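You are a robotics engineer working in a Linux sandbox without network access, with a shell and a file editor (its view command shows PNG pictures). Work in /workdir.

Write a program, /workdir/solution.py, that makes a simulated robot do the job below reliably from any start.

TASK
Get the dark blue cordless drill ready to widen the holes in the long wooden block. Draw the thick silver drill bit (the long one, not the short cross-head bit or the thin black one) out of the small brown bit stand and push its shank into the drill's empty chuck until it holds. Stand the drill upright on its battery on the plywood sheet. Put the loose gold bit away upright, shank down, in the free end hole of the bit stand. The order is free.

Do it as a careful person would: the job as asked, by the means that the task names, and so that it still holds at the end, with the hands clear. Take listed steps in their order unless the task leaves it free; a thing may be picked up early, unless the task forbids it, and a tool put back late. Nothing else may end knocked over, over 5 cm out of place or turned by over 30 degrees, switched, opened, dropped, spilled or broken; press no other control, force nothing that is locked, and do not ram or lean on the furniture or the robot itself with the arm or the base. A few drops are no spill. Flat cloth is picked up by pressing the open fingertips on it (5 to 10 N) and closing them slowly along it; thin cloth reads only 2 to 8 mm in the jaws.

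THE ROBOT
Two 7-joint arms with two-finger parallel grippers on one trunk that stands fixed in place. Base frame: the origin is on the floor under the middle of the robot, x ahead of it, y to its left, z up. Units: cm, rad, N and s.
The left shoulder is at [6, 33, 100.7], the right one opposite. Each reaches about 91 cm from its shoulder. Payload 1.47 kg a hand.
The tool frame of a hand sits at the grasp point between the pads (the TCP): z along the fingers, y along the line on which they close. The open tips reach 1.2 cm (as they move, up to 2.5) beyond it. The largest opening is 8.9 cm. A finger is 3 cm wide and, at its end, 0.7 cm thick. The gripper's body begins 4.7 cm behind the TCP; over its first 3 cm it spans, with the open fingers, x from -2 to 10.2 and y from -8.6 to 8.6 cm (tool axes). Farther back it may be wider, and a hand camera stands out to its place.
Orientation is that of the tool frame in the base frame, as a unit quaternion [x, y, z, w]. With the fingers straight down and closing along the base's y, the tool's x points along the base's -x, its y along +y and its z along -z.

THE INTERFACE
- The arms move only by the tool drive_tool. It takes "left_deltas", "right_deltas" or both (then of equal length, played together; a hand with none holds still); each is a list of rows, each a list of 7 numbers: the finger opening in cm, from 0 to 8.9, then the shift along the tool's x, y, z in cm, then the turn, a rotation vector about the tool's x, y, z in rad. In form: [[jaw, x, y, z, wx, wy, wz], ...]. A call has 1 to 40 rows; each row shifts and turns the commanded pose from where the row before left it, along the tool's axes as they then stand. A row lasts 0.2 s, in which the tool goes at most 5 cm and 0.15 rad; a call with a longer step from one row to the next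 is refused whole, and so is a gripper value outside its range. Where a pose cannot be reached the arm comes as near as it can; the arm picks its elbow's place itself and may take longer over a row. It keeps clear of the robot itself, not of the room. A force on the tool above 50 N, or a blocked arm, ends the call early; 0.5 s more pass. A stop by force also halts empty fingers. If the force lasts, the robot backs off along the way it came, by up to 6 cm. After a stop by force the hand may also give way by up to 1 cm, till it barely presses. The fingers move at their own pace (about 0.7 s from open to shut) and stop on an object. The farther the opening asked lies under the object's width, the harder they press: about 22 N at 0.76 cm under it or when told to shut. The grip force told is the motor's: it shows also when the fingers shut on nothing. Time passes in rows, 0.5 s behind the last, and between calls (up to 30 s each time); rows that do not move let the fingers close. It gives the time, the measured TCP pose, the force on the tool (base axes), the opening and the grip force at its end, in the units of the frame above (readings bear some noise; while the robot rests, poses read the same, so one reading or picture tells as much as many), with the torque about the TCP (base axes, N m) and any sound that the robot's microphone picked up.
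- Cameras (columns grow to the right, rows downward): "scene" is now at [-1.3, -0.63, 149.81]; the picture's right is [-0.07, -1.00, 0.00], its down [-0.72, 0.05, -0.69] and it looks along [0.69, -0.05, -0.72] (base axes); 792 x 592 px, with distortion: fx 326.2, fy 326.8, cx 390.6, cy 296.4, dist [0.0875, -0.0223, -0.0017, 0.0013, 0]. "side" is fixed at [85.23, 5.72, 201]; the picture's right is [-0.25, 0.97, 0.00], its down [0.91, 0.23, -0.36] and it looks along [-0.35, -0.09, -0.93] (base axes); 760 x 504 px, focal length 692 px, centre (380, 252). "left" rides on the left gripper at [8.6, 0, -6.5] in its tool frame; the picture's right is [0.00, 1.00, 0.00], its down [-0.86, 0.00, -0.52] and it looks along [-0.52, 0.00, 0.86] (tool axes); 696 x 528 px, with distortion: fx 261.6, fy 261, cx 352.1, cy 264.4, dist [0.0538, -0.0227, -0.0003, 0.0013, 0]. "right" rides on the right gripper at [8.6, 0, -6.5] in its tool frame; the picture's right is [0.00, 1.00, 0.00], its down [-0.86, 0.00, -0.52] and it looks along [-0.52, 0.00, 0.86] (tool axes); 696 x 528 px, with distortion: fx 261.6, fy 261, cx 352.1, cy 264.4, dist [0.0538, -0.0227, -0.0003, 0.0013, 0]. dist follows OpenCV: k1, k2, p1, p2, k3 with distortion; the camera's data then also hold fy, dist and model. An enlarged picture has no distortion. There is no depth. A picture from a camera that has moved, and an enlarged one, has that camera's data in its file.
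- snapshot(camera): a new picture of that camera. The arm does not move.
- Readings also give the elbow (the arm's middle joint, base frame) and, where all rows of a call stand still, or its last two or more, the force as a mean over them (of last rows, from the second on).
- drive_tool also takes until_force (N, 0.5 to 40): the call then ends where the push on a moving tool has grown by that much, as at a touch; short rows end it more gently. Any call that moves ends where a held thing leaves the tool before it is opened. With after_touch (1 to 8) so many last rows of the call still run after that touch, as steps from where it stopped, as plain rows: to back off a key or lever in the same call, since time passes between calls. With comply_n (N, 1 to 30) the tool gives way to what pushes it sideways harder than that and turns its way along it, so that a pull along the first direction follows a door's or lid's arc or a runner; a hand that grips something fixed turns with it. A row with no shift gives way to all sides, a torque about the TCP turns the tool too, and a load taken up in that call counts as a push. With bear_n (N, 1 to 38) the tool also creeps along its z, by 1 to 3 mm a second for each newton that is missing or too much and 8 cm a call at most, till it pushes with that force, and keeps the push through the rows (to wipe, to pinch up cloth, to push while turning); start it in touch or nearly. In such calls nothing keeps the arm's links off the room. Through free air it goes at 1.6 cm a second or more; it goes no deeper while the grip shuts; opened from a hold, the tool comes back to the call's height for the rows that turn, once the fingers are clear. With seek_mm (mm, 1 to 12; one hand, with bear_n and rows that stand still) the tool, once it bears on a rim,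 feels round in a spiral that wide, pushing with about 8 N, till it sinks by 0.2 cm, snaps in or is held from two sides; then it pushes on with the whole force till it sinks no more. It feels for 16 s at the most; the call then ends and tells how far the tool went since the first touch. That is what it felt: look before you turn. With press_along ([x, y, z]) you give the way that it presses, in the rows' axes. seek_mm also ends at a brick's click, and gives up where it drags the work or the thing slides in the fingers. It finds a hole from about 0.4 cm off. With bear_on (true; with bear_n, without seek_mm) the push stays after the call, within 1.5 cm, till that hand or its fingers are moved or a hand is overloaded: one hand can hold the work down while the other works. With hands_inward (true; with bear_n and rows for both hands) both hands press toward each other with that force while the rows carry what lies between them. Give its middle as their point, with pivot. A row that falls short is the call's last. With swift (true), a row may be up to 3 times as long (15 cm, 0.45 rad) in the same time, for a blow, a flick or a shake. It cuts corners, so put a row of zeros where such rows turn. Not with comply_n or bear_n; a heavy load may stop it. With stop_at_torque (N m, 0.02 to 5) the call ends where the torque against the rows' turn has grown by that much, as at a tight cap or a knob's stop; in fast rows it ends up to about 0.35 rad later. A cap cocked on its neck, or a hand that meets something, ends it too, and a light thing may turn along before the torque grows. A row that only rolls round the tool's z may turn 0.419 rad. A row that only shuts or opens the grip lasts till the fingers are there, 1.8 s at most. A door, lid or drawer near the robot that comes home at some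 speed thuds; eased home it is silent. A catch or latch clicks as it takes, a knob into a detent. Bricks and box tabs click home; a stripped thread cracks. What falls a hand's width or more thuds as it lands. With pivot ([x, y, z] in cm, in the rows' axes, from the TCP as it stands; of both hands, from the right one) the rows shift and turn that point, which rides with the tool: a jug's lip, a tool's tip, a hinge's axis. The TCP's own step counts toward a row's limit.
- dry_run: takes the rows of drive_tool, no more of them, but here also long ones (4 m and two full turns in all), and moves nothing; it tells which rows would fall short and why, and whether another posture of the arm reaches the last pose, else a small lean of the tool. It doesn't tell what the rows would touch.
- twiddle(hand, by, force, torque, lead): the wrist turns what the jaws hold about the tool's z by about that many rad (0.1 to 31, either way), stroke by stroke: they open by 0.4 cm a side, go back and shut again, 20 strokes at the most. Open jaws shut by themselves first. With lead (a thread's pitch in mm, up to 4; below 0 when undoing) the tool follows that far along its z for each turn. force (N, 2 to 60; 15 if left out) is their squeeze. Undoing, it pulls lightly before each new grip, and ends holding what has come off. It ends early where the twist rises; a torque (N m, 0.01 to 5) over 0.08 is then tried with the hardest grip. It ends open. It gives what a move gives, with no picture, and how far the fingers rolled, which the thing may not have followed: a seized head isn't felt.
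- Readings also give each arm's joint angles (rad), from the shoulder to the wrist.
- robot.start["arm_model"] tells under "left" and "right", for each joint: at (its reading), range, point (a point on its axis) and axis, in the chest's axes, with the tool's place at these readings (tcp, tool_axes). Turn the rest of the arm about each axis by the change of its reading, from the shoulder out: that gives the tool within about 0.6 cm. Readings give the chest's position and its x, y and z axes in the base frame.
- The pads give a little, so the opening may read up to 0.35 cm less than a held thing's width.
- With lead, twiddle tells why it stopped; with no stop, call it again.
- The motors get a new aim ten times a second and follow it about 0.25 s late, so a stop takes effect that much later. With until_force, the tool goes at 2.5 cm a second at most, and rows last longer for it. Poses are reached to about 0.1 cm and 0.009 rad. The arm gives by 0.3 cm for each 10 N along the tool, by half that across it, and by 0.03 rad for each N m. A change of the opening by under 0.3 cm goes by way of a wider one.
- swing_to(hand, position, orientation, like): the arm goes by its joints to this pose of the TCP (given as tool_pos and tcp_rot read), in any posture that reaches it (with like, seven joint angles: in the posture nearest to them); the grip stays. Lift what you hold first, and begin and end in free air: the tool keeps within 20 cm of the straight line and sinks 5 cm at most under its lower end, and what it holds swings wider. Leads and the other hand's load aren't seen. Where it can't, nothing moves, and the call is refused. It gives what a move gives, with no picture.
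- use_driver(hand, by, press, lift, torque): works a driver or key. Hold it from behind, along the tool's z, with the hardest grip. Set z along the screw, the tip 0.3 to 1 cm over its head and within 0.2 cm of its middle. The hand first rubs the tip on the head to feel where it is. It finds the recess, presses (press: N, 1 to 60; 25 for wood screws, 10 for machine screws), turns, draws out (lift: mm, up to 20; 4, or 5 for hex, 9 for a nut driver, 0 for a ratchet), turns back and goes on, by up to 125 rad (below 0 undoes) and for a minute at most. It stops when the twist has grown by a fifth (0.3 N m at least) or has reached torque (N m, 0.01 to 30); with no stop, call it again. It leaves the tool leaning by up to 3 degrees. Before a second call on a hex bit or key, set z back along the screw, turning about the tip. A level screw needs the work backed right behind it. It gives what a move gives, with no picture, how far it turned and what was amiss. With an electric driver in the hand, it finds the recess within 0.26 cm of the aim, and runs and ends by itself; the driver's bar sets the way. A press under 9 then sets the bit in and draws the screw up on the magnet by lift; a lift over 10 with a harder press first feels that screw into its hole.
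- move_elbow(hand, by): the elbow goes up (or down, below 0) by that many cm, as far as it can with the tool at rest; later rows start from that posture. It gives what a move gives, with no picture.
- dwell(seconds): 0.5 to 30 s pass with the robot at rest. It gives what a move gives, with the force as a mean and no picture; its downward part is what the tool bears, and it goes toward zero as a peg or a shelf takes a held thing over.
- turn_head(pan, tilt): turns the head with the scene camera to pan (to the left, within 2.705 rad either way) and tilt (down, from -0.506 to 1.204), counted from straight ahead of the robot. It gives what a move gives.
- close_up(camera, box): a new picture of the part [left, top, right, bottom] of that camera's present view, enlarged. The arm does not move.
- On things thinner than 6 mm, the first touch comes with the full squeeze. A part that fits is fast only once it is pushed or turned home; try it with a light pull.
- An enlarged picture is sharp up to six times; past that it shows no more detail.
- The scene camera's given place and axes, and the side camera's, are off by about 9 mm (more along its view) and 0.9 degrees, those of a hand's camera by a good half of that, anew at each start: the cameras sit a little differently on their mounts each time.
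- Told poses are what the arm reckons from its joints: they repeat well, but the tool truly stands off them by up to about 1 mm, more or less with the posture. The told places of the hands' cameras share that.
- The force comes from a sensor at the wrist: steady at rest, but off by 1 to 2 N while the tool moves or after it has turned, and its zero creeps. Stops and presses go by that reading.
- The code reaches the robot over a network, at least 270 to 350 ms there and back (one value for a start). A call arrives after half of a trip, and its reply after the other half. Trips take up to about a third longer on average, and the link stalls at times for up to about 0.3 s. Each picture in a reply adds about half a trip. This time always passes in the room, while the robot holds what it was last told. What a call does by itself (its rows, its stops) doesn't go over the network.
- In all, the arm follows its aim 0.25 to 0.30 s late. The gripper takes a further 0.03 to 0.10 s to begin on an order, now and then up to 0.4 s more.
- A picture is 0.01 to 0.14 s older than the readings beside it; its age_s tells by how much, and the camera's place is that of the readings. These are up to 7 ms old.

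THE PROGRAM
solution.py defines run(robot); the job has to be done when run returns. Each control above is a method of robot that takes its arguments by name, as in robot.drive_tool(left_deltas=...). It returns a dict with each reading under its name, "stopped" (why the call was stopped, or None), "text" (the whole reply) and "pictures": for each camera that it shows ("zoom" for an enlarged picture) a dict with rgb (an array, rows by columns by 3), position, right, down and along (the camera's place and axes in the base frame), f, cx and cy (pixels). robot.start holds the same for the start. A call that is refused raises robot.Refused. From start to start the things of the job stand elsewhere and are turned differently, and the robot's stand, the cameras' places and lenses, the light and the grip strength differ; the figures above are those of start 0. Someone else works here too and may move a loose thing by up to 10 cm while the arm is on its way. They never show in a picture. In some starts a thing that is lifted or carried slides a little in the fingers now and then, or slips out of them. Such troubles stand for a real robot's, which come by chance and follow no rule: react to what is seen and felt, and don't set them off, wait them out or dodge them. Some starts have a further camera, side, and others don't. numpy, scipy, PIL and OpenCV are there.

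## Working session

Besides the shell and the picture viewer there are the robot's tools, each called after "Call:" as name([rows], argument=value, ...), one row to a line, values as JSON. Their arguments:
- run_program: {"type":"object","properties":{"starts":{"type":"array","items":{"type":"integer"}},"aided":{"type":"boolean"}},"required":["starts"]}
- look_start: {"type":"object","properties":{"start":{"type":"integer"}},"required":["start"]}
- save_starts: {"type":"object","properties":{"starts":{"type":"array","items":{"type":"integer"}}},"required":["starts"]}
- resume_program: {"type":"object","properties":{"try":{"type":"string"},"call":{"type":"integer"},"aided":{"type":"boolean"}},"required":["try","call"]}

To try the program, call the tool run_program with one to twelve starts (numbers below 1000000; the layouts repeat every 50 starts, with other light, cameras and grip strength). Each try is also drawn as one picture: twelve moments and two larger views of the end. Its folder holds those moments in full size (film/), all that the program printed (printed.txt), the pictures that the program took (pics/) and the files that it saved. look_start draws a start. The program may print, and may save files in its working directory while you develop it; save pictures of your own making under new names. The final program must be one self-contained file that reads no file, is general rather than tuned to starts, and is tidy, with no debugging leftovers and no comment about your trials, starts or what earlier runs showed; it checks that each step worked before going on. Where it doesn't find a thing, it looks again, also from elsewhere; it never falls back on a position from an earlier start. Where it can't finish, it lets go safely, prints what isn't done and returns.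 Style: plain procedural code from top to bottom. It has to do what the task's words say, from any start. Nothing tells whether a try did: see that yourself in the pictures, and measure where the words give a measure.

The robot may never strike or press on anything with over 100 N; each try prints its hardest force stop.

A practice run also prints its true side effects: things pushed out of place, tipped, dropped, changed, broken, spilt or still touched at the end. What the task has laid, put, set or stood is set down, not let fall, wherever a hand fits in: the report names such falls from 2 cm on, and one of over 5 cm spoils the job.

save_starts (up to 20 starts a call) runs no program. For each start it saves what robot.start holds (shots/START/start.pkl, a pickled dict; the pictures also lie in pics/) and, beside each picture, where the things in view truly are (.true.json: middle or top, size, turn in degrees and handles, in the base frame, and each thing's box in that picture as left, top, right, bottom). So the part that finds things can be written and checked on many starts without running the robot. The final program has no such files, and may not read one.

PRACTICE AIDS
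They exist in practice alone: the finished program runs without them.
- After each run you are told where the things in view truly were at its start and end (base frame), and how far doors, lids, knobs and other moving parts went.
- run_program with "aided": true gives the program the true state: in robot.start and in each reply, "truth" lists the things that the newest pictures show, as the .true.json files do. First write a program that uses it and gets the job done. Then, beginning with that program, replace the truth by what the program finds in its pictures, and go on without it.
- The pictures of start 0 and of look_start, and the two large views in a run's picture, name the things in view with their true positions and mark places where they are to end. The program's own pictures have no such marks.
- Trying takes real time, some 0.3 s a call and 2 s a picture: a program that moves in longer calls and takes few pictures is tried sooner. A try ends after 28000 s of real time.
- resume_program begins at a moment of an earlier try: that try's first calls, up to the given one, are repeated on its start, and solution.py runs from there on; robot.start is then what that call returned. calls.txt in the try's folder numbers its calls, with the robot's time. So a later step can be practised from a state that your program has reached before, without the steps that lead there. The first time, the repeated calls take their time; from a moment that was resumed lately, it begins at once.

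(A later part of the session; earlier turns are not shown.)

View /workdir/v/m.png

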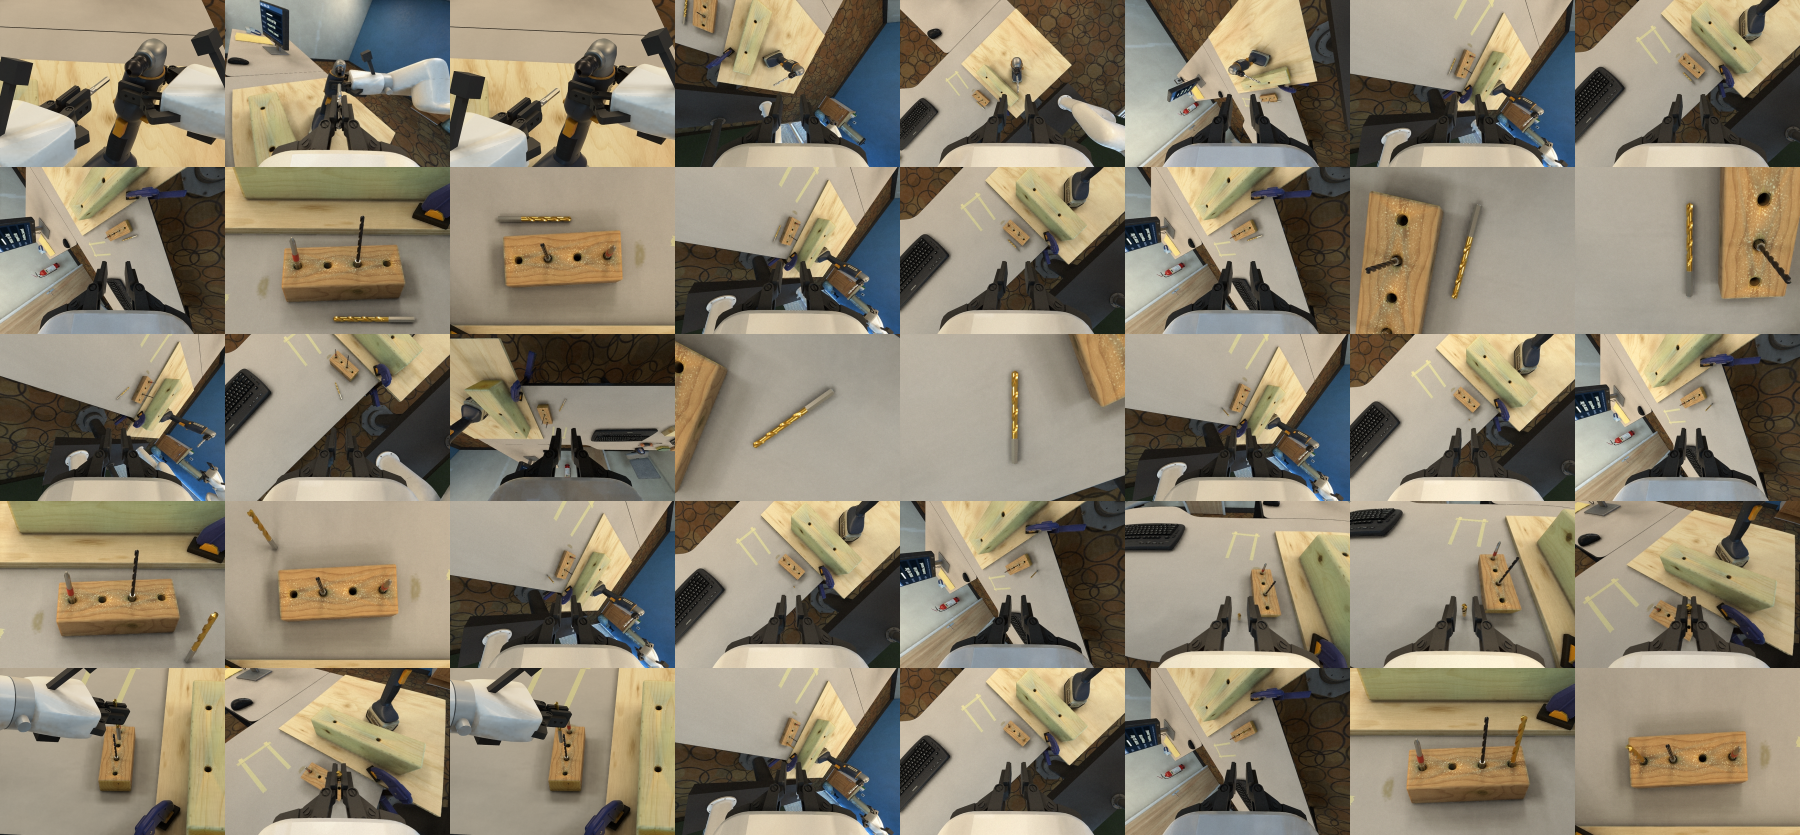

